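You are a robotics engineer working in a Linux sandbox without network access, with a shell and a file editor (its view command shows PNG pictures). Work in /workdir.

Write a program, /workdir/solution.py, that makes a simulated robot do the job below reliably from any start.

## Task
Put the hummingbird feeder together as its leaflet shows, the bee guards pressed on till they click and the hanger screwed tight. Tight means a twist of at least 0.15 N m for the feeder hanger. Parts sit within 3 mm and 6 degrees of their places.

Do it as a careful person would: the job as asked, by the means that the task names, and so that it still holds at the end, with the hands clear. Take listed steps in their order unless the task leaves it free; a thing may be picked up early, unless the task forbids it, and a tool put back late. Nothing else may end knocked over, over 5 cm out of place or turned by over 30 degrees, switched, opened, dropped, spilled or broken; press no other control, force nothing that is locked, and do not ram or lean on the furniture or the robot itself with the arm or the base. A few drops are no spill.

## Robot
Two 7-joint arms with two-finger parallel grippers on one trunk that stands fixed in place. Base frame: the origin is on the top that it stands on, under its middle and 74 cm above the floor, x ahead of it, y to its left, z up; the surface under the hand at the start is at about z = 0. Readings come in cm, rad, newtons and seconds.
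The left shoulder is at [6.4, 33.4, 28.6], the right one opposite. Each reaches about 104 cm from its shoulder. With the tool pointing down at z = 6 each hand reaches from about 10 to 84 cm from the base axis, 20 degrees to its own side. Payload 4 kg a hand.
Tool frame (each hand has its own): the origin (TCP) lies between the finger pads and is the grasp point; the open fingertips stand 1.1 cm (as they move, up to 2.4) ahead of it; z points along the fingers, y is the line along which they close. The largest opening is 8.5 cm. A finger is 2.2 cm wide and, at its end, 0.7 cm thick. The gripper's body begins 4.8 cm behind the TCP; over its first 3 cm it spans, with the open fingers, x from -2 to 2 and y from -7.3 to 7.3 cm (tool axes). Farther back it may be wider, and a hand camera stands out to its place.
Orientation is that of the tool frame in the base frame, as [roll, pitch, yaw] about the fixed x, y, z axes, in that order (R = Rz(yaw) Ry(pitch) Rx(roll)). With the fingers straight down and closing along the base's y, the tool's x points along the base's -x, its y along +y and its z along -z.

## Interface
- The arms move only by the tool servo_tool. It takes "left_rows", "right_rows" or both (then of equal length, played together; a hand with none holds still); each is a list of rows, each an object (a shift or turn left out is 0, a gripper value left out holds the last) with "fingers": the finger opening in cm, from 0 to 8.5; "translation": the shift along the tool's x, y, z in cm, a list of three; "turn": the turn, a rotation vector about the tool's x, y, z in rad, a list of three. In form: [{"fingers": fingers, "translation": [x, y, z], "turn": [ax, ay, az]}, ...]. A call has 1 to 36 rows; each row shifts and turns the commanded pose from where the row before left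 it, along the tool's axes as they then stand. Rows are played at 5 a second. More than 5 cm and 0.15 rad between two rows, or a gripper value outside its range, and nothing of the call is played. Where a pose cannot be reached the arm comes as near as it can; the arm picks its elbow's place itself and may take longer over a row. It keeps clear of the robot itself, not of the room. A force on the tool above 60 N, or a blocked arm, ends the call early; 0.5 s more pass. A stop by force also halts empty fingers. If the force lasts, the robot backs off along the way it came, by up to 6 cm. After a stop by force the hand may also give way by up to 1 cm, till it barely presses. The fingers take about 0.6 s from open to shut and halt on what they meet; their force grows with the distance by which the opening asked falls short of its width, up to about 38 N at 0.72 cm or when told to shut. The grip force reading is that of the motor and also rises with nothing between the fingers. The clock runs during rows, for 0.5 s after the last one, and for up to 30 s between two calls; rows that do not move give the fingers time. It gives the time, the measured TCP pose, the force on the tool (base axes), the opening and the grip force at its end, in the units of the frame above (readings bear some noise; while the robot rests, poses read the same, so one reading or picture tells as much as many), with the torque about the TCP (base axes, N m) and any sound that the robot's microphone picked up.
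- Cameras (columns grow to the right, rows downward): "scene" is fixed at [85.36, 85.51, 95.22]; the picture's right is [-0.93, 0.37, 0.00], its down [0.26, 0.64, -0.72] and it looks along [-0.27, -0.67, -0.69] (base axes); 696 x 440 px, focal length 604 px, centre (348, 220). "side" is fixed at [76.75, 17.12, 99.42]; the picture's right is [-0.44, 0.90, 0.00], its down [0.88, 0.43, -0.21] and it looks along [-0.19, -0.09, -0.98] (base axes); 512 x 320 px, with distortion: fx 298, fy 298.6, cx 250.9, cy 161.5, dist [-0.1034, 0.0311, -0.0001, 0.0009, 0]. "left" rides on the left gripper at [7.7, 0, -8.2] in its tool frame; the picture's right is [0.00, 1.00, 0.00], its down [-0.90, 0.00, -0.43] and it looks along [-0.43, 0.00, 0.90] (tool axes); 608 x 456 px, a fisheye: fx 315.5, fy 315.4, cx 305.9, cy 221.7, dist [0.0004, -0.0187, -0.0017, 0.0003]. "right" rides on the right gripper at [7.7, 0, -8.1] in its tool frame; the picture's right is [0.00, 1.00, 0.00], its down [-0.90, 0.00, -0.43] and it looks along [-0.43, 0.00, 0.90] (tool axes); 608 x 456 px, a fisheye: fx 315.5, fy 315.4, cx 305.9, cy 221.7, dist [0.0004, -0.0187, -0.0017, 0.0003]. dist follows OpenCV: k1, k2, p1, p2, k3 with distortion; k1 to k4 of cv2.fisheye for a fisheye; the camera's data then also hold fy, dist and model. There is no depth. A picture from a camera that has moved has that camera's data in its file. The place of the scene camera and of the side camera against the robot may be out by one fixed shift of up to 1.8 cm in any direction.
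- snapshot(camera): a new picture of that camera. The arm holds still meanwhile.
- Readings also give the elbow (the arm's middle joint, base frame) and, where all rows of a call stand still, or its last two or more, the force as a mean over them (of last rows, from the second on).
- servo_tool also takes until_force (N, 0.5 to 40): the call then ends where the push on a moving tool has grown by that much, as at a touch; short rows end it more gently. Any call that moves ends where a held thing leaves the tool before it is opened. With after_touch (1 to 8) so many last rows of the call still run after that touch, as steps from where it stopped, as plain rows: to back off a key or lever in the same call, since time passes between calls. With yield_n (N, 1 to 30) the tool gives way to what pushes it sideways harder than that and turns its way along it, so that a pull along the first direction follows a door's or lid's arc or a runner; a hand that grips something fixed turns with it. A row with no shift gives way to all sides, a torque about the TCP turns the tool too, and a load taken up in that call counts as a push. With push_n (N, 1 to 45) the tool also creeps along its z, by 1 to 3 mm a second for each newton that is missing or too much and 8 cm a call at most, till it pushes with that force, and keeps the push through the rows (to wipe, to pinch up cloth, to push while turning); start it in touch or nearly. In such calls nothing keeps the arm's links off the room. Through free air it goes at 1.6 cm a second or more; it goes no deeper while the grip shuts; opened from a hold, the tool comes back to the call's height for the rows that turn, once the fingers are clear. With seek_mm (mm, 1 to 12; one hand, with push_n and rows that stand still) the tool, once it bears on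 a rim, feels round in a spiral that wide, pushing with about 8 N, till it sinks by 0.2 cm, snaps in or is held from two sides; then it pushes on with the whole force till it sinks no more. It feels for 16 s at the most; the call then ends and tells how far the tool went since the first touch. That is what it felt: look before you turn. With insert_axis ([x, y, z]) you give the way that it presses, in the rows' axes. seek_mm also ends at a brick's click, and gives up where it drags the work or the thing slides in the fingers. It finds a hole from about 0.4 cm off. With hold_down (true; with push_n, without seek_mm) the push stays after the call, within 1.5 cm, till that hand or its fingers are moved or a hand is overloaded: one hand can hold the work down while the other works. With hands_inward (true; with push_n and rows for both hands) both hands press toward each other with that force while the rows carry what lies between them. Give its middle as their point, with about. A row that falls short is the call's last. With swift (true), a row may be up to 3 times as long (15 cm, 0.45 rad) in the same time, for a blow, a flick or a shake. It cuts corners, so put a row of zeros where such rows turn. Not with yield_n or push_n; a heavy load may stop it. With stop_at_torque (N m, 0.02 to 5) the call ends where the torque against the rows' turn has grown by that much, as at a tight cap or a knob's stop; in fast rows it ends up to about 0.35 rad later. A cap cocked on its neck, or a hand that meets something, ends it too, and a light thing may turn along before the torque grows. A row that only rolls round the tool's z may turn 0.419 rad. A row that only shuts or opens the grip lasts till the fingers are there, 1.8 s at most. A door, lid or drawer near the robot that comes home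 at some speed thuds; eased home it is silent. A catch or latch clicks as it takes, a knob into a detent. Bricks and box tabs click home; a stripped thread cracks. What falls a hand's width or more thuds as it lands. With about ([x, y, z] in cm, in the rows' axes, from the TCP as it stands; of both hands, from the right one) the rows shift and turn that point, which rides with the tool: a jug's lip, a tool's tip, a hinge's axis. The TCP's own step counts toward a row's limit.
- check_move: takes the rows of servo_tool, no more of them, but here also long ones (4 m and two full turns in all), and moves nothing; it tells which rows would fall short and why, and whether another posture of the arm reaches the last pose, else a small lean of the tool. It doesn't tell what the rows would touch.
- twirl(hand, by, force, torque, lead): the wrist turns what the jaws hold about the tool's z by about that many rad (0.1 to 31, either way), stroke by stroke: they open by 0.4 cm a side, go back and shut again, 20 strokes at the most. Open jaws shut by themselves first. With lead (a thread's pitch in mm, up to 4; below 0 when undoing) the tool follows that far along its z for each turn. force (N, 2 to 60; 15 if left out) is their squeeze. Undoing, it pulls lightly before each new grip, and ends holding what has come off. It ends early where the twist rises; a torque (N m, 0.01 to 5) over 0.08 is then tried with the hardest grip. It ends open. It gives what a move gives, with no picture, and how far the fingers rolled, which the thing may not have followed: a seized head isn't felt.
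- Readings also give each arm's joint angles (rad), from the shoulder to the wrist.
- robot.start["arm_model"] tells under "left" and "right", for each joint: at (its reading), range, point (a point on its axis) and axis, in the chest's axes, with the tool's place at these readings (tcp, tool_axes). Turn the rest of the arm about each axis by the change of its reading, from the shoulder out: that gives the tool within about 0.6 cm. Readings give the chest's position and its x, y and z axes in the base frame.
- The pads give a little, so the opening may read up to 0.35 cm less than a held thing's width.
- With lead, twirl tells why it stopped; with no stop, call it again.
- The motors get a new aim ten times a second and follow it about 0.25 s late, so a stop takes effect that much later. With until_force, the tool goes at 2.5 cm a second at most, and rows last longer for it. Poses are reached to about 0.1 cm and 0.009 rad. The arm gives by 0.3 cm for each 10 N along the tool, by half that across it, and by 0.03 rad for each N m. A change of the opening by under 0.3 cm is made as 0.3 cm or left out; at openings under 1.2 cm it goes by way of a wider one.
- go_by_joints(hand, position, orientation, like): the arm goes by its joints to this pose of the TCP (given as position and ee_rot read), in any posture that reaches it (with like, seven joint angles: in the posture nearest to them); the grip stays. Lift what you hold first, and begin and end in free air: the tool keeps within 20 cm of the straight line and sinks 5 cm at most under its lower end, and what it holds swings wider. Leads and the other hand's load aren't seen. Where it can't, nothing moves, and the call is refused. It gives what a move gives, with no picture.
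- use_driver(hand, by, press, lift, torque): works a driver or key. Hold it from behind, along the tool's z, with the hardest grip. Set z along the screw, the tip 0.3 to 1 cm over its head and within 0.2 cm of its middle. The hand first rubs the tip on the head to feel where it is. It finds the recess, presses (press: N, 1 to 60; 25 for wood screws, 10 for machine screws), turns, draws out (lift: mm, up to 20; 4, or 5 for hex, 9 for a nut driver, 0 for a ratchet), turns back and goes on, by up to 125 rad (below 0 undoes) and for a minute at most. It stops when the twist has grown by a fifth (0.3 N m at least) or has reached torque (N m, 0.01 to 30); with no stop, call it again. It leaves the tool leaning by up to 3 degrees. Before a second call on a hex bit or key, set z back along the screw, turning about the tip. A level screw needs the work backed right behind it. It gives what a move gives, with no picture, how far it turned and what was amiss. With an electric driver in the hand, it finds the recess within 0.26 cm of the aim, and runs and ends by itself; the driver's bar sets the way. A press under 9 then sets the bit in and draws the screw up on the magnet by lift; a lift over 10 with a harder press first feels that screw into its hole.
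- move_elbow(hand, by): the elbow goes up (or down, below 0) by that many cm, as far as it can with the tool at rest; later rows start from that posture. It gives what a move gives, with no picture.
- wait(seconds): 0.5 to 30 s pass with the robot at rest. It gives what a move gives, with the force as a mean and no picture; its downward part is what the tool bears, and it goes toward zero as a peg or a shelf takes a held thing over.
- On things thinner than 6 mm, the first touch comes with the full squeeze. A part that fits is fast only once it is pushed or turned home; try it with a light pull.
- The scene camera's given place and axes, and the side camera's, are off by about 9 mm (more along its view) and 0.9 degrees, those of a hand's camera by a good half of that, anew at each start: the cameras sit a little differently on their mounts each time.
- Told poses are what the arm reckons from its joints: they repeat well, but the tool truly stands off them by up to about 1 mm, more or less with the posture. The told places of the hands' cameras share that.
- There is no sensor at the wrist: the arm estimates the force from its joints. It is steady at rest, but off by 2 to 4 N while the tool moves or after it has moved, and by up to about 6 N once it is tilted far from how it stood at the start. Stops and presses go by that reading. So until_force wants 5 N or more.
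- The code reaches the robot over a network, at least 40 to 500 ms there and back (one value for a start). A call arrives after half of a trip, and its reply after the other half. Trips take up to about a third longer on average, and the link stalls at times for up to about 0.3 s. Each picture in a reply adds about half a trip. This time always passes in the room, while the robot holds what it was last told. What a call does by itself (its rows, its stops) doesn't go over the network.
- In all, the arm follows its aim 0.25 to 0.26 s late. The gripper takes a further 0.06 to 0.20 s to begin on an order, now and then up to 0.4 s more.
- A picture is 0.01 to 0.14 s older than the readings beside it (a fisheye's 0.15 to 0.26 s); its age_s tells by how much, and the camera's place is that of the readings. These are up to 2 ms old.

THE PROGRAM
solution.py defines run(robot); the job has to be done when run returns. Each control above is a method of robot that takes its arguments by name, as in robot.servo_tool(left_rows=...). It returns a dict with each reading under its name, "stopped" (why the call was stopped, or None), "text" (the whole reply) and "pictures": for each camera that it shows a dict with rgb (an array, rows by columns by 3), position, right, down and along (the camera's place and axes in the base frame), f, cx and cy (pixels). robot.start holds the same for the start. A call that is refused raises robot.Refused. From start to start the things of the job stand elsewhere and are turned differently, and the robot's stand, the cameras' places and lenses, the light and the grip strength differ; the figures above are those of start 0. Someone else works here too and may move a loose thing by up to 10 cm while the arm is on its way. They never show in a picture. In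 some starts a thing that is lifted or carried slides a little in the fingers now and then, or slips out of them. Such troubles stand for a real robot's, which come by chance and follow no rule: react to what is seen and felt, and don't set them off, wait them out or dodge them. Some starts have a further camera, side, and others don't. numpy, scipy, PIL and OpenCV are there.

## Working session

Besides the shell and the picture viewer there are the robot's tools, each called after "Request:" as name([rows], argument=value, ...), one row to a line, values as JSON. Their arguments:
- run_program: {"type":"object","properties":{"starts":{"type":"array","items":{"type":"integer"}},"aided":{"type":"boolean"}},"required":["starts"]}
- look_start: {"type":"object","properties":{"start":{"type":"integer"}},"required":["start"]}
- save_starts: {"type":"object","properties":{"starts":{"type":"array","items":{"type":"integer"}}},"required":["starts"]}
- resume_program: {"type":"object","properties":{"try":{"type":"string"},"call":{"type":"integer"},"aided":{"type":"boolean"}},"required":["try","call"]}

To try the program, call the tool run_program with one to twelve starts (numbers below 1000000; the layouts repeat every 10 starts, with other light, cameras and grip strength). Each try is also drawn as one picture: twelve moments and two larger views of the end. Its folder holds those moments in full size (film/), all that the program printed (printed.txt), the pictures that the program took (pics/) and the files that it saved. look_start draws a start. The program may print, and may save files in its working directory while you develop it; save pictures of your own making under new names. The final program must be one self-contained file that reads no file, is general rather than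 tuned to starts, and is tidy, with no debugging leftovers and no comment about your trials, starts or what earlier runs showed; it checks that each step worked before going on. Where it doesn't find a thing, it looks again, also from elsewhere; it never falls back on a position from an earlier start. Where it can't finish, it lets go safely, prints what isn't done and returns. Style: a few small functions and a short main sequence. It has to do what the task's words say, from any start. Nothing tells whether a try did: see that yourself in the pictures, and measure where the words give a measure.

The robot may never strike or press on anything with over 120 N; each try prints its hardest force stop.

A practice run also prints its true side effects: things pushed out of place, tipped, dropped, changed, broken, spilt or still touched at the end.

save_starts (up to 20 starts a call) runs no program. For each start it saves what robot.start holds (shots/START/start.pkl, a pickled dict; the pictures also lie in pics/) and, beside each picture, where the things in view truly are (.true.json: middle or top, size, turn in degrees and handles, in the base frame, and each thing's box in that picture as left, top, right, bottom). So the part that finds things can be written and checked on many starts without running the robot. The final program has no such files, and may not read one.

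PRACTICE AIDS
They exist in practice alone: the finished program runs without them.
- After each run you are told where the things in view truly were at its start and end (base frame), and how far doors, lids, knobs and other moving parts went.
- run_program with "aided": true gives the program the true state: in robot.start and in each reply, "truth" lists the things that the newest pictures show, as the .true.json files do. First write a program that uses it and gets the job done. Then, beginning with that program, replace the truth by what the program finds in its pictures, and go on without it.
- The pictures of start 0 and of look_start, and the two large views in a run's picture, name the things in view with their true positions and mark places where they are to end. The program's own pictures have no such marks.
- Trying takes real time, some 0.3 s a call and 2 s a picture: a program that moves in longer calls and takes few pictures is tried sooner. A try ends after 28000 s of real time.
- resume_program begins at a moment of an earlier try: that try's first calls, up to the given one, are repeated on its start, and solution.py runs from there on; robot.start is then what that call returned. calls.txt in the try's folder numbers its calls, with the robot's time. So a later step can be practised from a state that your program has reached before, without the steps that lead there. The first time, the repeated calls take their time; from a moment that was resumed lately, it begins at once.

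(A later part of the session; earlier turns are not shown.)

```bash
cd /workdir; ls; wc -l src/*; cat src/3_steps.py
```

```text
build.sh
cam.py
devlib.py
ds.py
dv.py
dv2.py
e1.py
e10.py
e11.py
e12.py
e2.py
e3.py
e4.py
e5.py
e6.py
e7.py
e8.py
e9.py
ed.py
mont.py
o1.txt
o2.txt
pics
pk.py
rep.sh
replay.py
rig.py
rigA.py
rigB.py
rigC.py
rigD.py
rigE.py
rigF.py
rigG.py
rigH.py
runs
runs_latest.sh
shots
sol_016.py
sol_040.py
solution.py
src
src_v3
src_v4
src_v5
src_v6
src_v7
start0
t1.py
t10.py
t11.py
t12.py
t2.py
t20.py
t21.py
t22.py
t23.py
t24.py
t25.py
t26.py
t27.py
t28.py
t29.py
t3.py
t30.py
t31.py
t4.py
t40.py
t41.py
t42.py
t43.py
t44.py
t45.py
t46.py
t47.py
t48.py
t49.py
t5.py
t50.py
t51.py
t52.py
t53.py
t54.py
t55.py
t56.py
t57.py
t6.py
t60.py
t61.py
t62.py
t63.py
t64.py
t65.py
t66.py
t67.py
t68.py
t69.py
t7.py
t70.py
t71.py
t72.py
t73.py
t74.py
t8.py
t9.py
v
  338 src/1_vision.py
  152 src/2_hand.py
  511 src/3_steps.py
   97 src/9_dev.py
 1098 total


# ------------------------------------------------------------- finding things

class Feeder:
    """Where the feeder stands, as last seen."""

    def __init__(self):
        self.position = None    # of the cover's underside, once it is on
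        self.spoke = 0.0

    def update(self, view):
        position, share = fit([view], "red", COVER.shape, self.position, spans=(12, 5, 3))
        if share < 0.4:
            raise Trouble("the feeder is not where it was")
        self.position = position
        self.spoke += wrap(spoke_angle(view, position) - self.spoke, np.pi / 2)

    def confirm(self, view):
        """See from close by that nobody has moved it since the last look."""
        position, share = fit([view], "red", COVER.shape, self.position, spans=(8, 5, 3))
        if share < 0.15 or apart(position, self.position) > 0.5:
            raise Trouble("the feeder has been moved")

    def places(self, kind):
        points = post_tips(self.position, self.spoke) if kind in (FLOWER, GUARD) else [self.position]
        return [np.append(point[:2], kind.seat) for point in points]


def survey(hand):
    """Pictures of this hand's side of the table, from other and more places after failures."""
    x = (40.0, 46.0, 37.0)[hand.failures % 3]
    sides = np.array([26.0, 14.0, 2.0, -10.0][:3 + (hand.failures > 1)]) - (0.0, 5.0)[hand.failures % 2]
    hand.ready()
    views = []
    for y in sides:
        hand.go([x, y * hand.outward, 28.0], 0.0, -0.3, fingers=8.5)
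        views.append(hand.look())
    return views


def choose(hand, found, kind):
    """One of the found parts that the hand can reach; another one after each failure."""
    found = [position for position in found
             if any(hand.reaches(position + CLEAR * UP, 0.0, lean) for lean in (-0.25, 0.25))]
    if not found:
        raise Trouble(f"no {kind.name} is in sight")
    return found[hand.failures % len(found)]


def surroundings(parts, nearest=34.0):
    """Points on the given things, on the leaflet that leans back behind them and on the railing at the left."""
    points = np.concatenate([np.empty((0, 3)), *parts])
    foot = points[abs(points[:, 1]) < 20, 0].min(initial=min(nearest, 34.0)) - 2.8
    leaflet = [(foot - z / 2, y, z) for z in range(27) for y in range(-26, 27)]
    return np.vstack([points, leaflet, [(x, 49, z) for z in range(0, 23, 2) for x in range(20, 80, 2)]])


def find_part(hand, feeder, kind):
    """A loose part of that kind, if need be one half hidden by the perch ring, and the obstacles round it."""
    views = survey(hand)
    loose = {other: [p for p in agree(views, other, 0.0, 0.64) if apart(p, feeder.position) > 8] for other in LOOSE}
    if hand.failures and not loose[kind]:
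        loose[kind] = [p for p in agree(views, kind, 0.0, 0.38) if 7.8 < apart(p, feeder.position) < 14]
    guess = choose(hand, loose[kind], kind)
    others = [p + (HANGER_ROOM if other is HANGER else other.shape)
              for other in LOOSE for p in loose[other] if p is not guess]
    return guess, surroundings(others + [feeder.position + FEEDER_ROOM], guess[0] - kind.radius)


def calibrate(hand, height):
    """Balance the camera's colours, and find how it really sits on the hand from the dots on the cover's posts."""
    wide = survey(hand)
    hand.gains = np.clip(hand.gains / colour_cast(wide[0]), 0.85, 1.15)
    cover = choose(hand, [p - z * UP for z in (0.0, 1.5, -1.5) for p in agree(wide, COVER, height + z)], COVER)
    views, marks, spoke = [], [], None
    for shift, yaw, lean in (((0, 0, 16), 0, 0), ((0, -2, 10), 1.5, 0), ((-2, 8, 10), 0, -0.4),
                             ((0, 2, 10), -1.5, 0), ((-3, -8, 10), 0, 0)):
        hand.go(cover + shift, yaw, lean)
        view = hand.look()
        guesses = [match(view, view.mask("red"), COVER.shape, cover + z * UP, 55)[0] for z in range(-2, 3)]
        seen, share = max((fit([view], "red", COVER.shape, guess, free=3, spans=(12, 8, 4, 2)) for guess in guesses),
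                          key=lambda found: found[1])
        if share < 0.4:
            raise Trouble("the cover is not where it was")
        angle = spoke_angle(view, seen)
        spoke = angle if spoke is None else spoke + wrap(angle - spoke, np.pi / 2)
        dots = [post_dot(view, view.layers["red"], tip, 0.4) for tip in post_tips(seen, spoke)]
        marks += [(view, post, view.project(dot)) for post, dot in enumerate(dots) if dot is not None]
        views.append(view)

    def misses(unknown):
        for view in views:
            view.remount(unknown[:6])
        tips = post_tips(np.append(unknown[6:8], height), unknown[8])
        return np.concatenate([view.project(tips[post]) - pixel for view, post, pixel in marks]
                              + [unknown[:3] / 3, unknown[3:6] / 0.03])

    rough = least_squares(misses, [*np.zeros(6), *cover[:2], spoke])
    best = least_squares(misses, rough.x, loss="cauchy", f_scale=0.5)
    errors = np.linalg.norm(best.fun[:-6].reshape(-1, 2), axis=1)
    if np.sum(errors < 1.2) < 13:
        raise Trouble("the cover's posts are not seen clearly")
    hand.mount = best.x[:6]


def find_basin(views):
    """The stud that has the basin's rim round it."""
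    rims = [(sum(fit([view], "white", BASIN_RIM, stud)[1] for view in views), *stud)
            for stud in agree(views, STUD, 0.0)]
    if not rims or max(rims)[0] < 1.0:
        raise Trouble("no basin is in sight")
    return np.array(max(rims)[1:])


def stud_top(view, guess):
    rough, score = match(view, view.mask("yellow"), STUD_END, guess * [1, 1, 0], 14)
    if score < 0.5:
        raise Trouble("the basin's stud is not where it was")
    return fit([view], "yellow", STUD_END, rough, spans=(3, 2, 2))[0] + STUD.height * UP


def inspect(hand, feeder):
    """Look down on the feeder; search for it if it is not there."""
    for search in (False, True):
        if search:
            feeder.position = choose(hand, agree(survey(hand), COVER, COVER.seat), COVER)
        hand.rise(CLEAR + 2.0)
        hand.go(np.append(feeder.position[:2], 21.0), 0.0, 0.0)
        view = hand.look()
        try:
            feeder.update(view)
            return view
        except Trouble:
            if search:
                raise


def empty_places(hand, feeder, kind):
    view = inspect(hand, feeder)
    mask = ~view.mask("red") if kind is FLOWER else view.mask(kind.colour)
    return [index for index, place in enumerate(feeder.places(kind)) if not seated(view, mask, kind, place)]


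def seated(view, mask, kind, place):
    position, score = match(view, mask, kind.shape, place, 8)
    return score > 0.4 and apart(position, place) < 0.6


# --------------------------------------------------------- taking and placing

def grip_pose(kind, position, yaw, lean):
    """Where the TCP has to be for the lowest corner of the pads to bear on a part."""
    tips = position + kind.tips * UP + 1.1 * (abs(np.sin(lean)) * UP - np.sin(lean) * heading(yaw))
    return tips - finger_length(kind.width) * attitude(yaw, lean)[:, 2]


def clear_grips(kind, position, yaws, leans, obstacles, margin=0.0):
    """The pairs of yaw and lean that keep the gripper off the obstacles, the best first."""
    half = kind.opening / 2
    # boxes from the fingers to the wrist: middle and half depth in x, half width in y, ends in z
    boxes = np.array([(0, 1.1, half + 1.1, -5, 2.5), (0, 2, half + 4, -7, -1.3), (0, 2, 7, -10, -4),
                      (0, 4.2, 4.5, -15, -6.5), (7, 3.5, 3, -15, -5.5), (0, 5.5, 5.5, -37, -14)]).T[..., None]

    def room(yaw, lean):
        x, y, z = ((obstacles - grip_pose(kind, position, yaw, lean)) @ attitude(yaw, lean)).T
        return np.max([abs(x - boxes[0]) - boxes[1], abs(y) - boxes[2], boxes[3] - z, z - boxes[4]], axis=0).min()

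    rooms = {(yaw, lean): room(yaw, lean) for yaw in yaws if abs(yaw) < 1.65 for lean in leans}
    return sorted((grip for grip in rooms if rooms[grip] > margin),
                  key=lambda grip: abs(grip[1]) + 0.1 * abs(grip[0]) - min(rooms[grip], margin + 0.8))


def best_grip(hand, kind, positions, yaws, leans, obstacles):
    """The first of the positions with a yaw and a lean that are clear and within reach."""
    for position in positions:
        for yaw, lean in clear_grips(kind, position, yaws, leans, obstacles):
            goal = grip_pose(kind, position, yaw, lean)
            if hand.reaches(goal, yaw, lean) and hand.reaches(way_in(goal, yaw, lean)[0], yaw, lean):
                return position, yaw, lean
    raise Trouble(f"there is no room for the {kind.name}")


def way_in(goal, yaw, lean):
    """Two stations on the way down to a grip: clear of everything, and a little back along the fingers."""
    near = goal - (3.5 + 2.0 * abs(lean)) * attitude(yaw, lean)[:, 2]
    return np.append(near[:2], goal[2] + CLEAR), near


def way_out(hand):
    for station in way_in(hand.position, hand.yaw, hand.lean)[::-1]:
        hand.go(station, step=2.0)


def approach(hand, kind, position, yaw, lean):
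    high, near = way_in(grip_pose(kind, position, yaw, lean), yaw, lean)
    hand.go(high, yaw, lean)
    hand.go(near, until_force=15)


def close_on(hand, kind, position, turn):
    goal = grip_pose(kind, position, hand.yaw, hand.lean)
    hand.go(goal, within=0.15, step=0.5, until_force=10)
    hand.grip(0.0)
    centred = (position - hand.position) @ hand.axes * [1, 0, 1]
    hand.load = Load(kind, (goal, hand.yaw, hand.lean), centred, turn - hand.yaw)


def take(hand, kind, guess, obstacles):
    """Pick a part up from the table, looking at it again as the hand comes nearer."""
    hand.go(guess + ([1.0, 0.0, 16.0] if kind is HANGER else [-2.0, 0.0, 15.0]), 0.0, 0.0, fingers=kind.opening)
    view = hand.look()
    rough, _ = match(view, view.mask(kind.colour), kind.shape, guess, 12)
    position, turn = measure(view, kind, rough)
    yaws = wrap(turn + (np.pi / 2 if kind is FLOWER else 0), kind.period) + kind.period * np.arange(-8, 9)
    leans = [0.0] if kind in (COVER, HANGER) else [0.0, -0.25, 0.25, -0.4, 0.4]
    approach(hand, kind, *best_grip(hand, kind, [position], yaws, leans, obstacles))
    close_on(hand, kind, *measure(hand.look(), kind, position))
    check_hold(hand, hand.look(), 0.35)
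    way_out(hand)


def check_hold(hand, view, allowed):
    """See that the part is still in the fingers as it was, and note just how it sits."""
    load = hand.load
    if abs(hand.reading("width") - load.kind.width) > 0.25:
        raise Trouble(f"the {load.kind.name} is not in the fingers")
    expected = hand.position + hand.axes @ load.offset
    position, turn = measure(view, load.kind, expected, least=0.3)
    if apart(position, expected) > allowed:
        raise Trouble(f"the {load.kind.name} has shifted in the fingers")
    load.offset, load.turn = (position - hand.position) @ hand.axes, turn - hand.yaw


def bring(hand, place, z, yaw=None, **options):
    """Move so that the held part comes over a place, its underside at that height."""
    yaw = hand.yaw if yaw is None else yaw
    hand.go(np.append(place[:2], z) - attitude(yaw, hand.lean) @ hand.load.offset, yaw, step=3.0, **options)


def lower(hand, tip):
    """Feel the held part down over the post or stud with that tip; tell whether it went down."""
    bring(hand, tip, STUD.height + 1.0)
    bring(hand, tip, tip[2] + 0.5, within=0.06)
    goal = hand.position - (tip[2] + 0.5 - hand.load.kind.seat) * UP
    hand.feel_down(goal)
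    return hand.position[2] < goal[2] + 0.4


def put_on(hand, place, yaw, find_tip, confirm):
    """Carry the held part to its place and set it on; where it is blocked, look again and try close by."""
    kind = hand.load.kind
    beside = place - kind.aside[0] * heading(yaw) - kind.aside[1] * heading(yaw + np.pi / 2)
    bring(hand, beside, CLEAR, yaw)
    for offset in [np.zeros(3), np.zeros(3), *0.13 * heading(yaw + np.arange(4) * np.pi / 2)]:
        bring(hand, beside, STUD.height + 1.2)
        view = hand.look()
        check_hold(hand, view, 0.2)
        tip = find_tip(view) + offset
        if lower(hand, tip):
            confirm(hand.look())
            hand.load = None
            hand.grip(kind.opening)
            return tip
        bring(hand, tip, STUD.height + 1.2)
    raise Trouble(f"the {kind.name} does not go down")


# ------------------------------------------------- parts that have gone astray

MEETING = np.array([50.0, 0.0, 30.0])
RIGHTWARD = np.array([0.0, -1.0, 0.0])
STANDS = [np.array([x, y, COVER.seat]) for x in range(42, 51) for y in range(-12, 3)]
SPOTS = [np.array([x, y, 0.0]) for x in range(38, 63, 3) for y in range(-18, 34, 3) if np.hypot(x, y - 33) < 69]


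def look_round(hand, place):
    hand.ready()
    views = []
    for shift in ((4, 0, 13), (-1, 13, 13), (-1, -13, 13)):
        hand.slide(np.clip(place + shift, -22, [70, 38, 13]), fingers=8.5)
        views.append(hand.look())
    return views


def shared(kind):
    """The grip that leaves room for a second pair of fingers."""
    return replace(kind, tips=0.75, opening=2.0) if kind is GUARD else kind


def hand_over(giver, taker, kind, middle, axis, spot):
    """Show the part's top to the other hand, which takes it by that; its middle and axis are in the giver's axes."""
    yaw = np.pi / 2 if axis[0] < -0.7 else -np.pi / 2
    lean = giver.lean - np.pi / 2 * (axis[2] > 0.7)
    giver.swing(MEETING - attitude(yaw, lean) @ middle, yaw, lean)
    reach = kind.tips - kind.middle + finger_length(kind.width)
    goal = giver.position + giver.axes @ middle + reach * RIGHTWARD
    taker.grip(kind.opening)
    taker.swing(goal + 16.0 * RIGHTWARD, 0.0, 0.0, roll=-np.pi / 2)
    for short in (8.0, 1.0, 0.0):
        taker.nudge(goal + short * RIGHTWARD - taker.position, until_force=12)
    taker.grip(0.0)
    if kind.width - 0.25 < taker.reading("width") < 2 * kind.radius + 0.25:
        giver.grip(giver.load.kind.opening)
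        giver.load, taker.load = None, Load(kind, (grip_pose(kind, spot, 0.0, 0.0), 0.0, 0.0))
    else:
        taker.grip(kind.opening)
    for _ in range(2):
        taker.nudge(8.0 * RIGHTWARD)
    if giver.load:
        raise Trouble(f"the other hand missed the {kind.name}")
    giver.ready()


def set_upright(hand, helper, kind, place, obstacles):
    """Stand a part up if it has fallen over; give the place where it then stands."""
    for _ in range(4):
        middle, axis = examine(look_round(hand, place), kind, place)
        place = middle * [1, 1, 0]
        if axis[2] > 0:
            return place
        if axis[2] < 0:
            grip, yaws, leans = shared(kind), np.arange(-8, 9) * 0.2, [0.2, 0.4]
        else:
            grip = replace(kind, tips=0.2, opening=2 * kind.radius + 1.3, width=2 * kind.radius)
            place, yaws, leans = place - 1.15 * axis, [wrap(np.arctan2(axis[1], axis[0]), np.pi)], [0.0, 0.3, -0.3]
        hand.grip(grip.opening)
        approach(hand, grip, *best_grip(hand, grip, [place], yaws, leans, obstacles))
        close_on(hand, grip, place, 0.0)
        in_hand = (middle - hand.position) @ hand.axes * [1, 0, 1], axis @ hand.axes
        way_out(hand)
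        spots = sorted(SPOTS, key=lambda spot: 0.03 * apart(spot, (52, 16, 0)) - min(apart(obstacles, spot).min(), 7))
        place, _, _ = best_grip(helper, kind, spots, [0.0], [0.0], obstacles)
        try:
            hand_over(hand, helper, shared(kind), *in_hand, place)
        finally:
            helper.let_go()
            helper.park()
    raise Trouble(f"the {kind.name} does not stand upright")


def make_room(hand, feeder, handle, place):
    """Slide the feeder, held by the part on its middle, away from a part that lies too close to it."""
    inspect(hand, feeder)
    stand = max(STANDS, key=lambda stand: min(apart(stand, place), 15) - 0.1 * apart(stand, feeder.position))
    hand.grip(handle.opening)
    approach(hand, handle, feeder.places(handle)[0], wrap(feeder.spoke, np.pi / 2), 0.0)
    close_on(hand, handle, feeder.places(handle)[0], 0.0)
    hand.load = None
    hand.go(hand.position + stand - feeder.position, step=0.4, until_force=20)
    feeder.position = stand
    hand.grip(handle.opening)
    inspect(hand, feeder)


# ------------------------------------------------------------------ the steps

def put_cover(hand, feeder):
    if feeder.position is None:
        views = survey(hand)
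        basin = find_basin(views)
        take(hand, COVER, choose(hand, agree(views, COVER, 0.0), COVER), surroundings([]))
        find_stud = partial(stud_top, guess=basin)
        tip = put_on(hand, basin, 0.0, find_stud, find_stud)
        feeder.position = np.append(tip[:2], COVER.seat)
    if apart(stud_top(inspect(hand, feeder), feeder.position), feeder.position) > 0.4:
        raise Trouble("the cover is not on the stud")


def put_all(hand, helper, feeder, kind):
    """Fill the places for one kind of part, looking after each whether it sits."""

    def find_tip(view):
        feeder.update(view)
        if kind not in (FLOWER, GUARD):
            return stud_top(view, feeder.position)
        tip = post_dot(view, view.rgb[0], post_tips(feeder.position, feeder.spoke)[empty[0]], 0.35)
        if tip is None:
            raise Trouble("the post's tip is not seen")
        return tip

    empty = empty_places(hand, feeder, kind)
    while empty:
        guess, obstacles = find_part(hand, feeder, kind)
        if hand.failures and apart(guess, feeder.position) < min(11 + hand.failures, 14):
            make_room(hand, feeder, MOAT if kind is HANGER else COVER, guess)
            guess, obstacles = find_part(hand, feeder, kind)
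        if hand.failures:
            guess = set_upright(hand, helper, kind, guess, obstacles)
        take(hand, kind, guess, obstacles)
        swing = wrap(feeder.spoke - hand.load.turn - hand.yaw, 2 * np.pi / 5) if kind is FLOWER else 0.0
        put_on(hand, feeder.places(kind)[empty[0]], hand.yaw + swing, find_tip, feeder.confirm)
        hand.rise(hand.position[2] + 5.0)
        before, empty = empty, empty_places(hand, feeder, kind)
        if len(empty) >= len(before):
            raise Trouble(f"the {kind.name} does not sit in its place")


def bear_down(hand, depth):
    """The shift of the told pose that presses straight down, as the arm gives away from its shoulder."""
    return depth * (0.3 * level_toward(hand.position, hand.shoulder) - UP)


def press_guard(hand, feeder, index):
    """Press a guard home with the shut fingertips, a little toward the feeder's middle."""
    view = inspect(hand, feeder)
    guard, _ = measure(view, GUARD, feeder.places(GUARD)[index])
    touch = guard + (GUARD.height + finger_length(0.0)) * UP
    inward = level_toward(guard, feeder.position)
    hand.go(touch + 2.5 * UP, fingers=0.0)
    free, told, hand.clicked = hand.reading("wrist_force"), np.zeros(3), False
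    hand.feel_down(touch - 0.1 * UP)
    force = hand.reading("wrist_force") - free
    while not hand.clicked and force[2] < 46 and told[2] > -4 and abs(hand.position[2] - touch[2]) < 0.7:
        sideways = (force + 0.1 * force[2] * inward) * [1, 1, 0]
        shift = bear_down(hand, 0.4) + 0.02 * inward + 0.015 * sideways
        hand.nudge(shift)
        told += shift
        force = hand.reading("wrist_force") - free
    hand.nudge(-told)
    if not hand.clicked:
        raise Trouble("a bee guard did not click")


def twist(hand, feeder, angle, step, **options):
    """Bear down on the held hanger and turn it on; tell whether that was stopped and how far the feeder went along."""
    push, spoke = bear_down(hand, 1.2), feeder.spoke
    hand.nudge(push)
    hand.roll(angle, step, **options)
    stopped = hand.reply["stopped"]
    if stopped:
        hand.slide(np.append(feeder.position[:2], hand.position[2]))
    else:
        hand.nudge(-push)
    feeder.update(hand.look())
    return stopped, spoke - feeder.spoke


def is_tight(hand, feeder):
    """The torque reading wanders, but only a tight hanger drags the pressed feeder round, evenly and each time."""
    twists = (twist(hand, feeder, 0.25, 0.05) for _ in range(2))
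    return all(not stopped and 0.1 < drag < 0.35 for stopped, drag in twists)


def grip_ring(hand, feeder):
    hanger, ring = measure(inspect(hand, feeder), HANGER, feeder.places(HANGER)[0])
    yaw = wrap(ring - 0.4, np.pi) + 0.4
    goal = grip_pose(HANGER, hanger, yaw, 0.0)
    hand.go(goal + 4.0 * UP, yaw, fingers=HANGER.opening)
    hand.go(goal, within=0.15, until_force=10)
    hand.grip(0.0)
    if abs(hand.reading("width") - HANGER.width) > 0.25:
        raise Trouble("the hanger's ring is not in the fingers")


def turn_ring(hand, feeder):
    """Turn the held hanger a little at a time, as far as the wrist goes; tell whether it came tight."""
    for _ in range(12):
        stopped, drag = twist(hand, feeder, min(hand.yaw + 1.6, 0.65), 0.15, stop_at_torque=0.19)
        if hand.yaw > -1.2 and (stopped or drag > 0.1) and is_tight(hand, feeder):
            return True
        if hand.yaw <= -1.2:
            break
    return False


def tighten(hand, feeder):
    """Screw the hanger down by half turns, pressing the feeder on the table so that it stays."""
    for _ in range(12):
        grip_ring(hand, feeder)
        tight = turn_ring(hand, feeder)
        hand.grip(HANGER.opening)
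        hand.rise(hand.position[2] + 5.0)
        if tight:
            return
    raise Trouble("the hanger does not come tight")


def persist(hand, step, *arguments):
    """Do a step, letting go and beginning anew whenever it fails."""
    for hand.failures in range(16):
        try:
            step(hand, *arguments)
            return True
        except (Trouble, hand.robot.Refused) as trouble:
            print(f"{step.__name__}: {trouble}")
            hand.let_go()
    return False


def run(robot):
    left, right, feeder = Hand(robot, "left"), Hand(robot, "right"), Feeder()
    steps = [
        ("left arm ready", left, Hand.ready),
        ("right camera calibrated", right, calibrate, 0.0),
        ("cover on the basin", right, put_cover, feeder),
        ("right arm out of the way", right, Hand.park),
        ("left camera calibrated", left, calibrate, COVER.seat),
        ("flowers on the posts", left, put_all, right, feeder, FLOWER),
        ("bee guards on the posts", left, put_all, right, feeder, GUARD),
        *[(f"bee guard {index + 1} pressed home", left, press_guard, feeder, index) for index in range(4)],
        ("ant moat on the stud", left, put_all, right, feeder, MOAT),
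        ("hanger on the stud", left, put_all, right, feeder, HANGER),
        ("hanger screwed tight", left, tighten, feeder),
        ("left arm out of the way", left, Hand.park),
    ]
    for number, (_, *step) in enumerate(steps):
        if not persist(*step):
            print("Not done:", "; ".join(name for name, *_ in steps[number:]))
            return
    print("The feeder is put together.")
```

```bash
cd /workdir; cat src/1_vision.py src/2_hand.py
```

```text
"""Put the hummingbird feeder together: cover, flowers, bee guards, ant moat, hanger.

Lengths are in cm, angles in rad, forces in N.  Each hand measures with its own
camera, which it first calibrates on the cover's post tips.  A part's position
is the middle of its underside.
"""
from dataclasses import dataclass, replace
from functools import partial

import cv2
import numpy as np
from scipy import ndimage
from scipy.optimize import least_squares
from scipy.spatial.transform import Rotation

UP = np.array([0.0, 0.0, 1.0])


class Trouble(Exception):
    """A step did not work out."""


def heading(angle):
    """Level unit vector(s) at that angle from the base's x."""
    return np.stack([np.cos(angle), np.sin(angle), np.zeros_like(angle, float)], -1)


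def unit(vectors):
    return vectors / (np.linalg.norm(vectors, axis=-1, keepdims=True) + 1e-12)


def wrap(angle, period):
    return (angle + period / 2) % period - period / 2


def apart(a, b):
    """Distance as seen from above."""
    return np.linalg.norm((np.asarray(a) - b)[..., :2], axis=-1)


def level_toward(start, end):
    return unit((end - start) * [1, 1, 0])


def along(axis):
    """A rotation that turns up into that direction."""
    return Rotation.align_vectors([axis], [UP])[0]


def lathe(*rings):
    """Points on level circles, each given as (radius, height)."""
    circle = heading(np.linspace(0, 2 * np.pi, 48, endpoint=False))
    return np.concatenate([r * circle + z * UP for r, z in rings])


# ------------------------------------------------------------------ the parts

@dataclass(frozen=True, eq=False)
class Kind:
    name: str
    colour: str
    shape: np.ndarray           # its convex body
    hole: np.ndarray = None     # the rim of its hole, where that shows from above
    height: float = 0.0
    width: float = 0.0          # between the fingers
    opening: float = 0.0        # of the fingers before and after holding it
    tips: float = 0.0           # height of the fingertips over its underside
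    period: float = 0.2         # between the directions from which it can be taken
    seat: float = 0.0           # height of its underside on the feeder
    aside: tuple = (4.0, 0.0)   # where its place shows beside it, ahead and to the left

    @property
    def radius(self):
        return self.shape[:, 0].max()

    @property
    def middle(self):
        return self.shape[:, 2].max() / 2


STUD = Kind("basin", "yellow", lathe((0.25, 4.8), (0.25, 6.7)), height=6.8)
COVER = Kind("cover", "red", lathe((7.98, 0), (7.98, 1.15)), lathe((0.345, 2.3)),
             height=3.0, width=3.0, opening=4.6, tips=1.3, seat=2.8, aside=(3.0, 15.5))
FLOWER = Kind("flower", "white", lathe((1.75, 0.5), (1.75, 1.05)), lathe((0.37, 0.72)),
              height=1.05, width=3.4, opening=4.7, tips=0.22, period=np.pi / 5, seat=3.97)
GUARD = Kind("bee guard", "yellow", lathe((0.7, 0), (0.7, 1.3), (0.3, 1.48)),
             height=1.5, width=1.4, opening=2.6, tips=0.4, seat=4.9, aside=(2.0, 0.0))
MOAT = Kind("ant moat", "green", lathe((2.39, 0), (2.39, 1.7)),
            height=1.7, width=4.8, opening=6.0, tips=0.5, seat=5.15, aside=(5.0, 0.0))
HANGER = Kind("hanger", "yellow", lathe((1.33, 0), (1.33, 2.85), (0.25, 3.6)),
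              height=10.6, width=0.4, opening=3.6, tips=8.0, period=np.pi, seat=5.9)
LOOSE = (FLOWER, GUARD, MOAT, HANGER)

BASIN_RIM = lathe((7.4, 3.2))
STUD_END = lathe((0.28, 5.6), (0.28, 6.55), (0.17, 6.8))
HANGER_ROOM = lathe(*[(1.35, z) for z in np.linspace(0, 10.6, 12)])
FEEDER_ROOM = lathe((7.4, -2.0), (7.4, -1.0), (7.4, 0), (10.3, 0.3), (10.3, 1.0), (8, 1.2), (6, 3.6))
POST_RADIUS = 5.2
RING_HEIGHT, RING_RADIUS = 9.25, 1.15
TABLE_TINT = np.array([0.92, 1.0, 1.085])
TINTS = {"red": (2, -1, -1), "yellow": (0, 1, -1), "green": (-1, 2, -1), "white": (0, 1, 1)}


# --------------------------------------------------------------------- seeing

class View:
    """A hand camera's picture, with the corrections of its mount and its colours applied."""

    def __init__(self, picture, mount, gains):
        self.picture = picture
        self.focal = np.array([picture["f"], picture["fy"]])
        self.centre = np.array([picture["cx"], picture["cy"]])
        self.rgb = r, g, b = ndimage.gaussian_filter(np.moveaxis(picture["rgb"] * gains, -1, 0), (0, 0.7, 0.7))
        self.bright = np.maximum(np.maximum(r, g), b)
        self.layers = {"red": r - np.maximum(g, b), "yellow": np.minimum(g, 3 * r - 2 * g) - b,
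                       "green": g - np.maximum(r, b), "white": np.minimum(np.minimum(r, g), b)}
        self.remount(mount)

    def remount(self, mount):
        told = np.array([self.picture[k] for k in ("right", "down", "along")]).T
        self.eye = self.picture["position"] + told @ mount[:3]
        self.axes = told @ Rotation.from_rotvec(mount[3:]).as_matrix()

    def bend(self, angle):
        return np.polyval([*self.picture["dist"][::-1], 1.0], angle ** 2)

    def project(self, points):
        p = (points - self.eye) @ self.axes
        off = np.linalg.norm(p[..., :2], axis=-1, keepdims=True) + 1e-12
        angle = np.arctan2(off, p[..., 2:])
        return self.centre + self.focal * p[..., :2] / off * angle * self.bend(angle)

    def lift(self, pixels, z):
        """Where the pixels' rays meet the level z."""
        q = (np.asarray(pixels, float) - self.centre) / self.focal
        angle = off = np.linalg.norm(q, axis=-1, keepdims=True) + 1e-12
        for _ in range(5):
            angle = off / self.bend(angle)
        ray = np.concatenate([q / off * np.sin(angle), np.cos(angle)], -1) @ self.axes.T
        return self.eye + ray * (z - self.eye[2]) / np.minimum(ray[..., 2:], -0.05)

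    def read(self, image, pixels):
        return ndimage.map_coordinates(image, [pixels[..., 1], pixels[..., 0]], order=1)

    def sample(self, colour, points):
        return self.read(self.layers[colour], self.project(points))

    def mask(self, colour):
        layer = self.layers[colour]
        if colour == "white":
            table = np.median(layer[40:260, 120:490])
            return (layer > min(1.35 * table, table + 45)) & (layer > 0.7 * self.bright)
        return layer > {"red": 0.14, "yellow": 0.2, "green": 0.075}[colour] * (self.bright + 15)


def colour_cast(view):
    """How much too strong each colour comes out, judged by the bluish top of the table."""
    pixels = view.project(np.stack(np.meshgrid(np.arange(54, 66), np.arange(-15, 15), [0.0]), -1))
    colours = np.stack([view.read(plane, pixels).ravel() + 1.0 for plane in view.rgb], -1)
    return np.median(colours / colours[:, 1:2], axis=0) / TABLE_TINT


def match(view, mask, shape, guess, reach):
    """Slide a shape's silhouette over a mask; give the best position and its score."""
    middle = shape.mean(0)
    outline = view.project(shape + guess)
    low = np.floor(outline.min(0)).astype(int) - 6
    size = np.ceil(outline.max(0)).astype(int) + 7 - low
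    inside = np.zeros(size[::-1], np.uint8)
    hull = cv2.convexHull(np.round((outline - low) * 16).astype(np.int32))
    cv2.fillConvexPoly(inside, hull, 1, shift=4)
    band = cv2.dilate(inside, np.ones((9, 9))) - cv2.dilate(inside, np.ones((3, 3)))
    stencil = (inside / inside.sum() - band / band.sum()).astype(np.float32)
    shift = np.float32([[1, 0, reach - low[0]], [0, 1, reach - low[1]]])
    patch = cv2.warpAffine(mask.astype(np.float32), shift, tuple(size + 2 * reach))
    _, score, _, best = cv2.minMaxLoc(cv2.matchTemplate(patch, stencil, cv2.TM_CCORR))
    pixel = view.project(guess + middle) + np.array(best) - reach
    return view.lift(pixel, guess[2] + middle[2]) - middle, score


def spot(view, kind, z, least):
    """Scores and rough positions of all that looks like this kind of part standing at height z."""
    mask, step = view.mask(kind.colour), max(kind.radius / 4, 0.15)
    grid = np.stack(np.meshgrid(np.arange(22, 75, step), np.arange(-46, 44, step), [z]), -1)[:, :, 0]
    plan = view.read(mask.astype(np.float32), view.project(grid + kind.shape.mean(0)))
    size = kind.radius / step
    blobs = ndimage.gaussian_filter(plan, 0.6 * size) - ndimage.gaussian_filter(plan, 1.5 * size)
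    found = []
    for position in grid[(blobs == ndimage.maximum_filter(blobs, 9)) & (blobs > 0.2)]:
        for reach in (8 + int(12 * step), 4):
            position, score = match(view, mask, kind.shape, position, reach)
        if score > least:
            found.append((score, position))
    return found


def trace(view, colour, points, span, sign):
    """Look for the colour's edge across the outline of a convex set of points."""
    hull = cv2.convexHull(view.project(points).astype(np.float32), returnPoints=False).ravel()
    corners = points[np.append(hull, hull[0])]
    run = np.append(0, np.cumsum(np.linalg.norm(np.diff(view.project(corners), axis=0), axis=1)))
    stops = np.linspace(0, run[-1], 72, endpoint=False)
    rim = np.stack([np.interp(stops, run, c) for c in corners.T], -1)
    pixels = view.project(rim)
    normal = unit(np.roll(pixels, -1, 0) - np.roll(pixels, 1, 0))[:, ::-1] * [1, -1]
    steps = np.arange(-span - 0.5, span + 0.51, 0.1)
    rgb = np.stack([view.read(plane, pixels[:, None] + normal[:, None] * steps[:, None]) for plane in view.rgb], -1)
    change, tint = unit(rgb[:, :8].mean(1) - rgb[:, -8:].mean(1)), sign * unit(np.array(TINTS[colour]))
    profile = np.einsum("nsc,nc->ns", rgb, change + tint)
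    drop = ndimage.gaussian_filter1d(profile[:, :-10] - profile[:, 10:], 3, axis=1)
    edge = pixels + normal * steps[5:-5][drop.argmax(1), None]
    clear = (change @ tint > 0) & (drop.max(1) > 4.5) & (drop.argmax(1) % (drop.shape[1] - 1) > 0)
    return rim[clear], normal[clear], edge[clear]


def fit(views, colour, shape, position, free=2, sign=1, spans=(5, 3, 2)):
    """Move a shape till its outline lies on the edges; give its position and the share that agrees."""
    position, share = np.array(position, float), 0.0
    for span in spans:
        marks = [(view, *trace(view, colour, shape + position, span, sign)) for view in views]

        def misses(step):
            step = np.pad(step, (0, 3 - free))
            return np.concatenate([((view.project(rim + step) - edge) * normal).sum(1)
                                   for view, rim, normal, edge in marks] + [step])

        best = least_squares(misses, np.zeros(free), loss="cauchy", f_scale=0.7)
        position[:free] += best.x
        share = np.sum(np.abs(best.fun[:-3]) < span / 2) / (72 * len(views))
    return position, share


def phase(view, colour, centre, radii, lobes):
    """Direction of one of the lobes that the colour makes round a centre, and their strength."""
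    angles = np.linspace(0, 2 * np.pi, 720, endpoint=False)
    ring = view.sample(colour, centre + np.multiply.outer(radii, heading(angles))).mean(0)
    wave = np.mean(ring * np.exp(1j * lobes * angles))
    return np.angle(wave) / lobes, abs(wave)


def spoke_angle(view, cover):
    """Direction of a spoke of the cover's perch ring."""
    angles = np.linspace(0, 2 * np.pi, 1440, endpoint=False)
    points = cover + 0.75 * UP + np.multiply.outer([8.6, 8.9, 9.2], heading(angles))
    ring = view.read(view.mask("red").astype(float), view.project(points)).min(0)
    ridge = ndimage.gaussian_filter1d(ring, 6, mode="wrap") - ndimage.gaussian_filter1d(ring, 20, mode="wrap")
    return angles[np.maximum(ridge, 0).reshape(4, -1).sum(0).argmax()]


def post_tips(cover, spoke):
    return cover + COVER.height * UP + POST_RADIUS * heading(spoke + np.pi / 4 + np.arange(4) * np.pi / 2)


def post_dot(view, image, tip, reach):
    """The dot on a post's tip near there, which is dark in that image of the view, or None."""
    grid = np.arange(-reach, reach + 0.001, 0.015)
    points = tip + np.stack(np.meshgrid(grid, grid, [0.0]), -1)
    around = heading(np.arange(12) * np.pi / 6)
    depth = (np.sort(view.read(image, view.project(points + 0.21 * around)))[..., :6].mean(-1)
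             - view.read(image, view.project(points + 0.04 * around)).mean(-1))
    depth = ndimage.gaussian_filter(depth, 2)
    i, j = np.unravel_index(depth.argmax(), depth.shape)
    inside = 0 < min(i, j) and max(i, j) < len(grid) - 1
    return points[i, j, 0] if inside and depth[i, j] > 5 else None


def ring_angle(view, hanger):
    """Direction of the plane of the hanger's ring."""
    angles, round_ring = np.linspace(0, np.pi, 90, endpoint=False), np.linspace(0, 2 * np.pi, 60)
    across = np.multiply.outer(np.cos(round_ring), heading(angles))
    upward = np.multiply.outer(np.sin(round_ring), UP)[:, None]
    shine = view.sample("yellow", hanger + RING_HEIGHT * UP + RING_RADIUS * (across + upward))
    return angles[np.sqrt(np.maximum(shine, 0)).mean(0).argmax()]


def measure(view, kind, guess, least=0.5):
    """Exact position of a part near the guess, and the direction of its petal or ring."""
    if kind.hole is None:
        position, share = fit([view], kind.colour, kind.shape, guess)
    else:
        position, share = fit([view], kind.colour, kind.hole, guess, sign=-1, spans=(4, 3, 2))
    if share < least:
        raise Trouble(f"the {kind.name} is not where it was")
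    if kind is FLOWER:
        return position, phase(view, "white", position + FLOWER.height * UP, [1.55, 1.7, 1.9], 5)[0]
    return position, ring_angle(view, position) if kind is HANGER else 0.0


def hole_depth(view, flower):
    """Positive for a flower that shows its dished top, whose hole appears shifted toward the camera."""
    grid = np.arange(-2.1, 2.1, 0.05)
    points = flower + np.stack(np.meshgrid(grid, grid, [FLOWER.height / 2]), -1)[:, :, 0]
    shine, off = view.sample("white", points), apart(points, flower)
    face = (shine > 0.85 * np.median(shine[off < 1.2])) & (off < 2.1)
    whole = ndimage.binary_fill_holes(face)
    hole = whole & ~face & (off < 0.9)
    return (points[hole].mean(0) - points[whole].mean(0)) @ (view.eye - flower) if hole.any() else 0.0


def like_a_top(views, kind, middle, end):
    """How much the end of a part in that direction looks like its top."""
    if kind is FLOWER:
        return end[2] * sum(hole_depth(view, middle) for view in views)
    if kind is HANGER:
        ring = middle + (RING_HEIGHT - kind.middle) * end + lathe((0.6, 0), (RING_RADIUS, 0))
        return end[2] or np.mean([view.read(view.mask("yellow") * 1.0, view.project(ring)) for view in views])
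    mouth = middle + kind.middle * end + along(end).apply(lathe((0.12, 0), (0.55, 0)))
    shades = [view.read(view.bright, view.project(mouth)).reshape(2, -1).mean(1) + 1.0
              for view in views if unit(view.eye - middle) @ end > 0.35]
    return max((bore / rim for bore, rim in shades), default=0.7)


def examine(views, kind, guess):
    """The middle of a part that may have fallen over, and the direction of its top."""
    mask = views[0].mask(kind.colour)

    def locate(axis):
        body = along(axis).apply(kind.shape - kind.middle * UP)
        rough, _ = match(views[0], mask, body, np.append(guess[:2], kind.middle if axis[2] else kind.radius), 12)
        return *fit(views, kind.colour, body, rough), axis

    lying = heading(np.arange(24) * np.pi / 12) if kind in (GUARD, HANGER) else []
    middle, share, axis = max(map(locate, [UP, *lying]), key=lambda found: found[1])
    if share < 0.2:
        raise Trouble(f"the {kind.name} is not where it was")
    top = max(axis, -axis, key=partial(like_a_top, views, kind, middle))
    return middle if top[2] else locate(top)[0], top


def agree(views, kind, z, least=0.45):
    """Positions at which two or more of the views show such a part."""
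    seen = [(score, position, view) for view in views for score, position in spot(view, kind, z, least)]
    found = []
    for _, position, _ in sorted(seen, key=lambda item: -item[0]):
        same = {view: other for _, other, view in seen if apart(other, position) < 0.7 + kind.radius / 10}
        if len(same) > 1 and all(apart(position, known) > 0.7 + kind.radius for known in found):
            found.append(np.mean(list(same.values()), axis=0))
    return found


# ------------------------------------------------------------------ the hands

CLEAR = 12.0        # height that passes over all that stands on the table
WRIST = 31.0        # from the wrist's middle to the TCP
READY_JOINTS = [0.0, 0.4, 0.0, 1.4, 0.0, 1.35, 0.0]


def attitude(yaw, lean):
    """Tool axes with the fingers down, the camera toward yaw and the body leaning that way."""
    return Rotation.from_euler("xyz", [np.pi, lean, yaw]).as_matrix()


def finger_length(opening):
    """How far the fingertips stand ahead of the TCP."""
    return np.interp(opening, [1.4, 3.0, 3.6, 4.8, 8.5], [2.45, 2.38, 2.33, 2.15, 1.1])


@dataclass
class Load:
    """What a hand holds, where it can be set down and how it sits in the fingers."""
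    kind: Kind
    home: tuple                 # position, yaw and lean of the hand for setting it down
    offset: np.ndarray = None
    turn: float = 0.0


class Hand:
    """One arm with its gripper and its camera."""

    def __init__(self, robot, side):
        self.robot, self.side, self.reply = robot, side, robot.start
        self.outward = 1.0 if side == "left" else -1.0
        self.shoulder = np.array([6.4, 33.4 * self.outward, 28.6])
        _, self.lean, self.yaw = self.reading("ee_rot")
        self.mount, self.gains = np.zeros(6), np.ones(3)
        self.load = None
        self.failures = 0
        self.clicked = False

    def reading(self, name):
        return np.array(self.reply[f"{self.side}_{name}"], float)

    @property
    def position(self):
        return self.reading("position")

    @property
    def axes(self):
        return Rotation.from_euler("xyz", self.reading("ee_rot")).as_matrix()

    def servo(self, rows, **options):
        self.reply = self.robot.servo_tool(**{f"{self.side}_rows": rows}, **options)
        self.clicked |= "snap" in str(self.reply.get("heard"))

    def rows_to(self, position, yaw, lean, step):
        roll, pitch, now = self.reading("ee_rot")
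        start = np.append(self.position, [roll % (2 * np.pi), pitch, self.yaw + wrap(now - self.yaw, 2 * np.pi)])
        goal = np.append(position, [np.pi, lean, yaw])
        count = 1 + int(max(np.linalg.norm((goal - start)[:3]) / step, np.abs(goal - start)[3:].sum() / 0.14))
        poses = np.linspace(start, goal, count + 1)
        turns = Rotation.from_euler("xyz", poses[:, 3:])
        return [{"translation": shift.tolist(), "turn": turn.tolist()} for shift, turn in zip(
            turns[:-1].inv().apply(np.diff(poses[:, :3], axis=0)), (turns[:-1].inv() * turns[1:]).as_rotvec())]

    def reaches(self, position, yaw, lean):
        wrist = position - WRIST * attitude(yaw, lean)[:, 2]
        return 25.5 < np.linalg.norm(wrist - self.shoulder) < 70.5 and wrist[1] * self.outward < 43

    def slide(self, position, yaw=None, lean=None, step=4.0, fingers=None, **options):
        """Move straight toward a pose, as far as it goes."""
        yaw, lean = self.yaw if yaw is None else yaw, self.lean if lean is None else lean
        rows = self.rows_to(position, yaw, lean, step)
        self.yaw, self.lean = yaw, lean
        if fingers is not None:
            rows[0]["fingers"] = fingers
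        for first in range(0, len(rows), 36):
            self.servo(rows[first:first + 36], **options)
            if self.reply["stopped"]:
                break

    def go(self, position, yaw=None, lean=None, within=0.5, **options):
        """Move straight to a pose and check that the hand is there."""
        for _ in range(3):
            self.slide(position, yaw, lean, **options)
            if self.reply["stopped"]:
                raise Trouble(f"the {self.side} hand was stopped: {self.reply['stopped']}")
            miss = np.linalg.norm(self.position - position)
            askew = Rotation.from_matrix(self.axes.T @ attitude(self.yaw, self.lean)).magnitude()
            if miss < within and askew < 0.02:
                return
        if miss > max(within, 0.25) or askew > 0.04:
            raise Trouble(f"the {self.side} hand does not reach there")

    def feel_down(self, position):
        """Sink gently to a place, or onto what is in the way; a first touch may be the reading's noise."""
        for _ in range(2):
            self.slide(position - 0.2 * UP, step=0.25, until_force=6)
            if self.position[2] < position[2] + 0.25:
                break

    def nudge(self, shift, **options):
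        """Shift the pose that the arm is told, whether or not the hand can follow."""
        self.servo([{"translation": (shift @ self.axes / 2).tolist()}] * 2, **options)

    def roll(self, angle, step, **options):
        """Turn about the fingers, clockwise as seen from above."""
        count = 1 + int(abs(angle) / step)
        self.servo([{"turn": [0.0, 0.0, angle / count]}] * count, **options)
        self.yaw += wrap(self.reading("ee_rot")[2] - self.yaw + angle / 2, 2 * np.pi) - angle / 2

    def rise(self, z):
        if self.position[2] < z:
            self.go(np.append(self.position[:2], z))

    def grip(self, opening):
        self.servo([{"fingers": opening}])

    def look(self):
        self.reply = self.robot.wait(seconds=0.5)
        return View(self.robot.snapshot(camera=self.side)["pictures"][self.side], self.mount, self.gains)

    def swing(self, position, yaw, lean, roll=np.pi):
        """Go through free air to a pose, in the posture that the arm works from."""
        self.reply = self.robot.go_by_joints(hand=self.side, position=list(map(float, position)),
                                             orientation=[roll, float(lean), float(yaw)], like=READY_JOINTS)
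        self.yaw, self.lean = yaw, lean

    def ready(self):
        """Bring the arm to its waiting place."""
        for _ in range(int((42.0 - self.position[2]) / 8.0)):
            self.nudge(8.0 * UP)
        self.swing([46.0, 30.0 * self.outward, 34.0], 0.0, 0.0)

    def park(self):
        self.rise(20.0)
        self.go([42.0, 36.0 * self.outward, 30.0], 0.0, 0.0)

    def let_go(self):
        """Set down what the fingers still hold, and get clear."""
        load, self.load = self.load, None
        self.reply = self.robot.wait(seconds=0.5)
        if load and self.reading("width") > load.kind.width - 0.25:
            home, yaw, lean = load.home
            if apart(self.position, home) > 1:
                self.slide(np.append(self.position[:2], max(self.position[2], home[2] + CLEAR)))
                self.slide(home + CLEAR * UP, yaw, lean)
            self.slide(home + UP, step=1.0, until_force=10)
            self.feel_down(home)
        self.grip(load.kind.opening if load else float(np.clip(self.reading("width"), HANGER.opening, 8.5)))
        self.slide(np.append(self.position[:2], 24.0))
```

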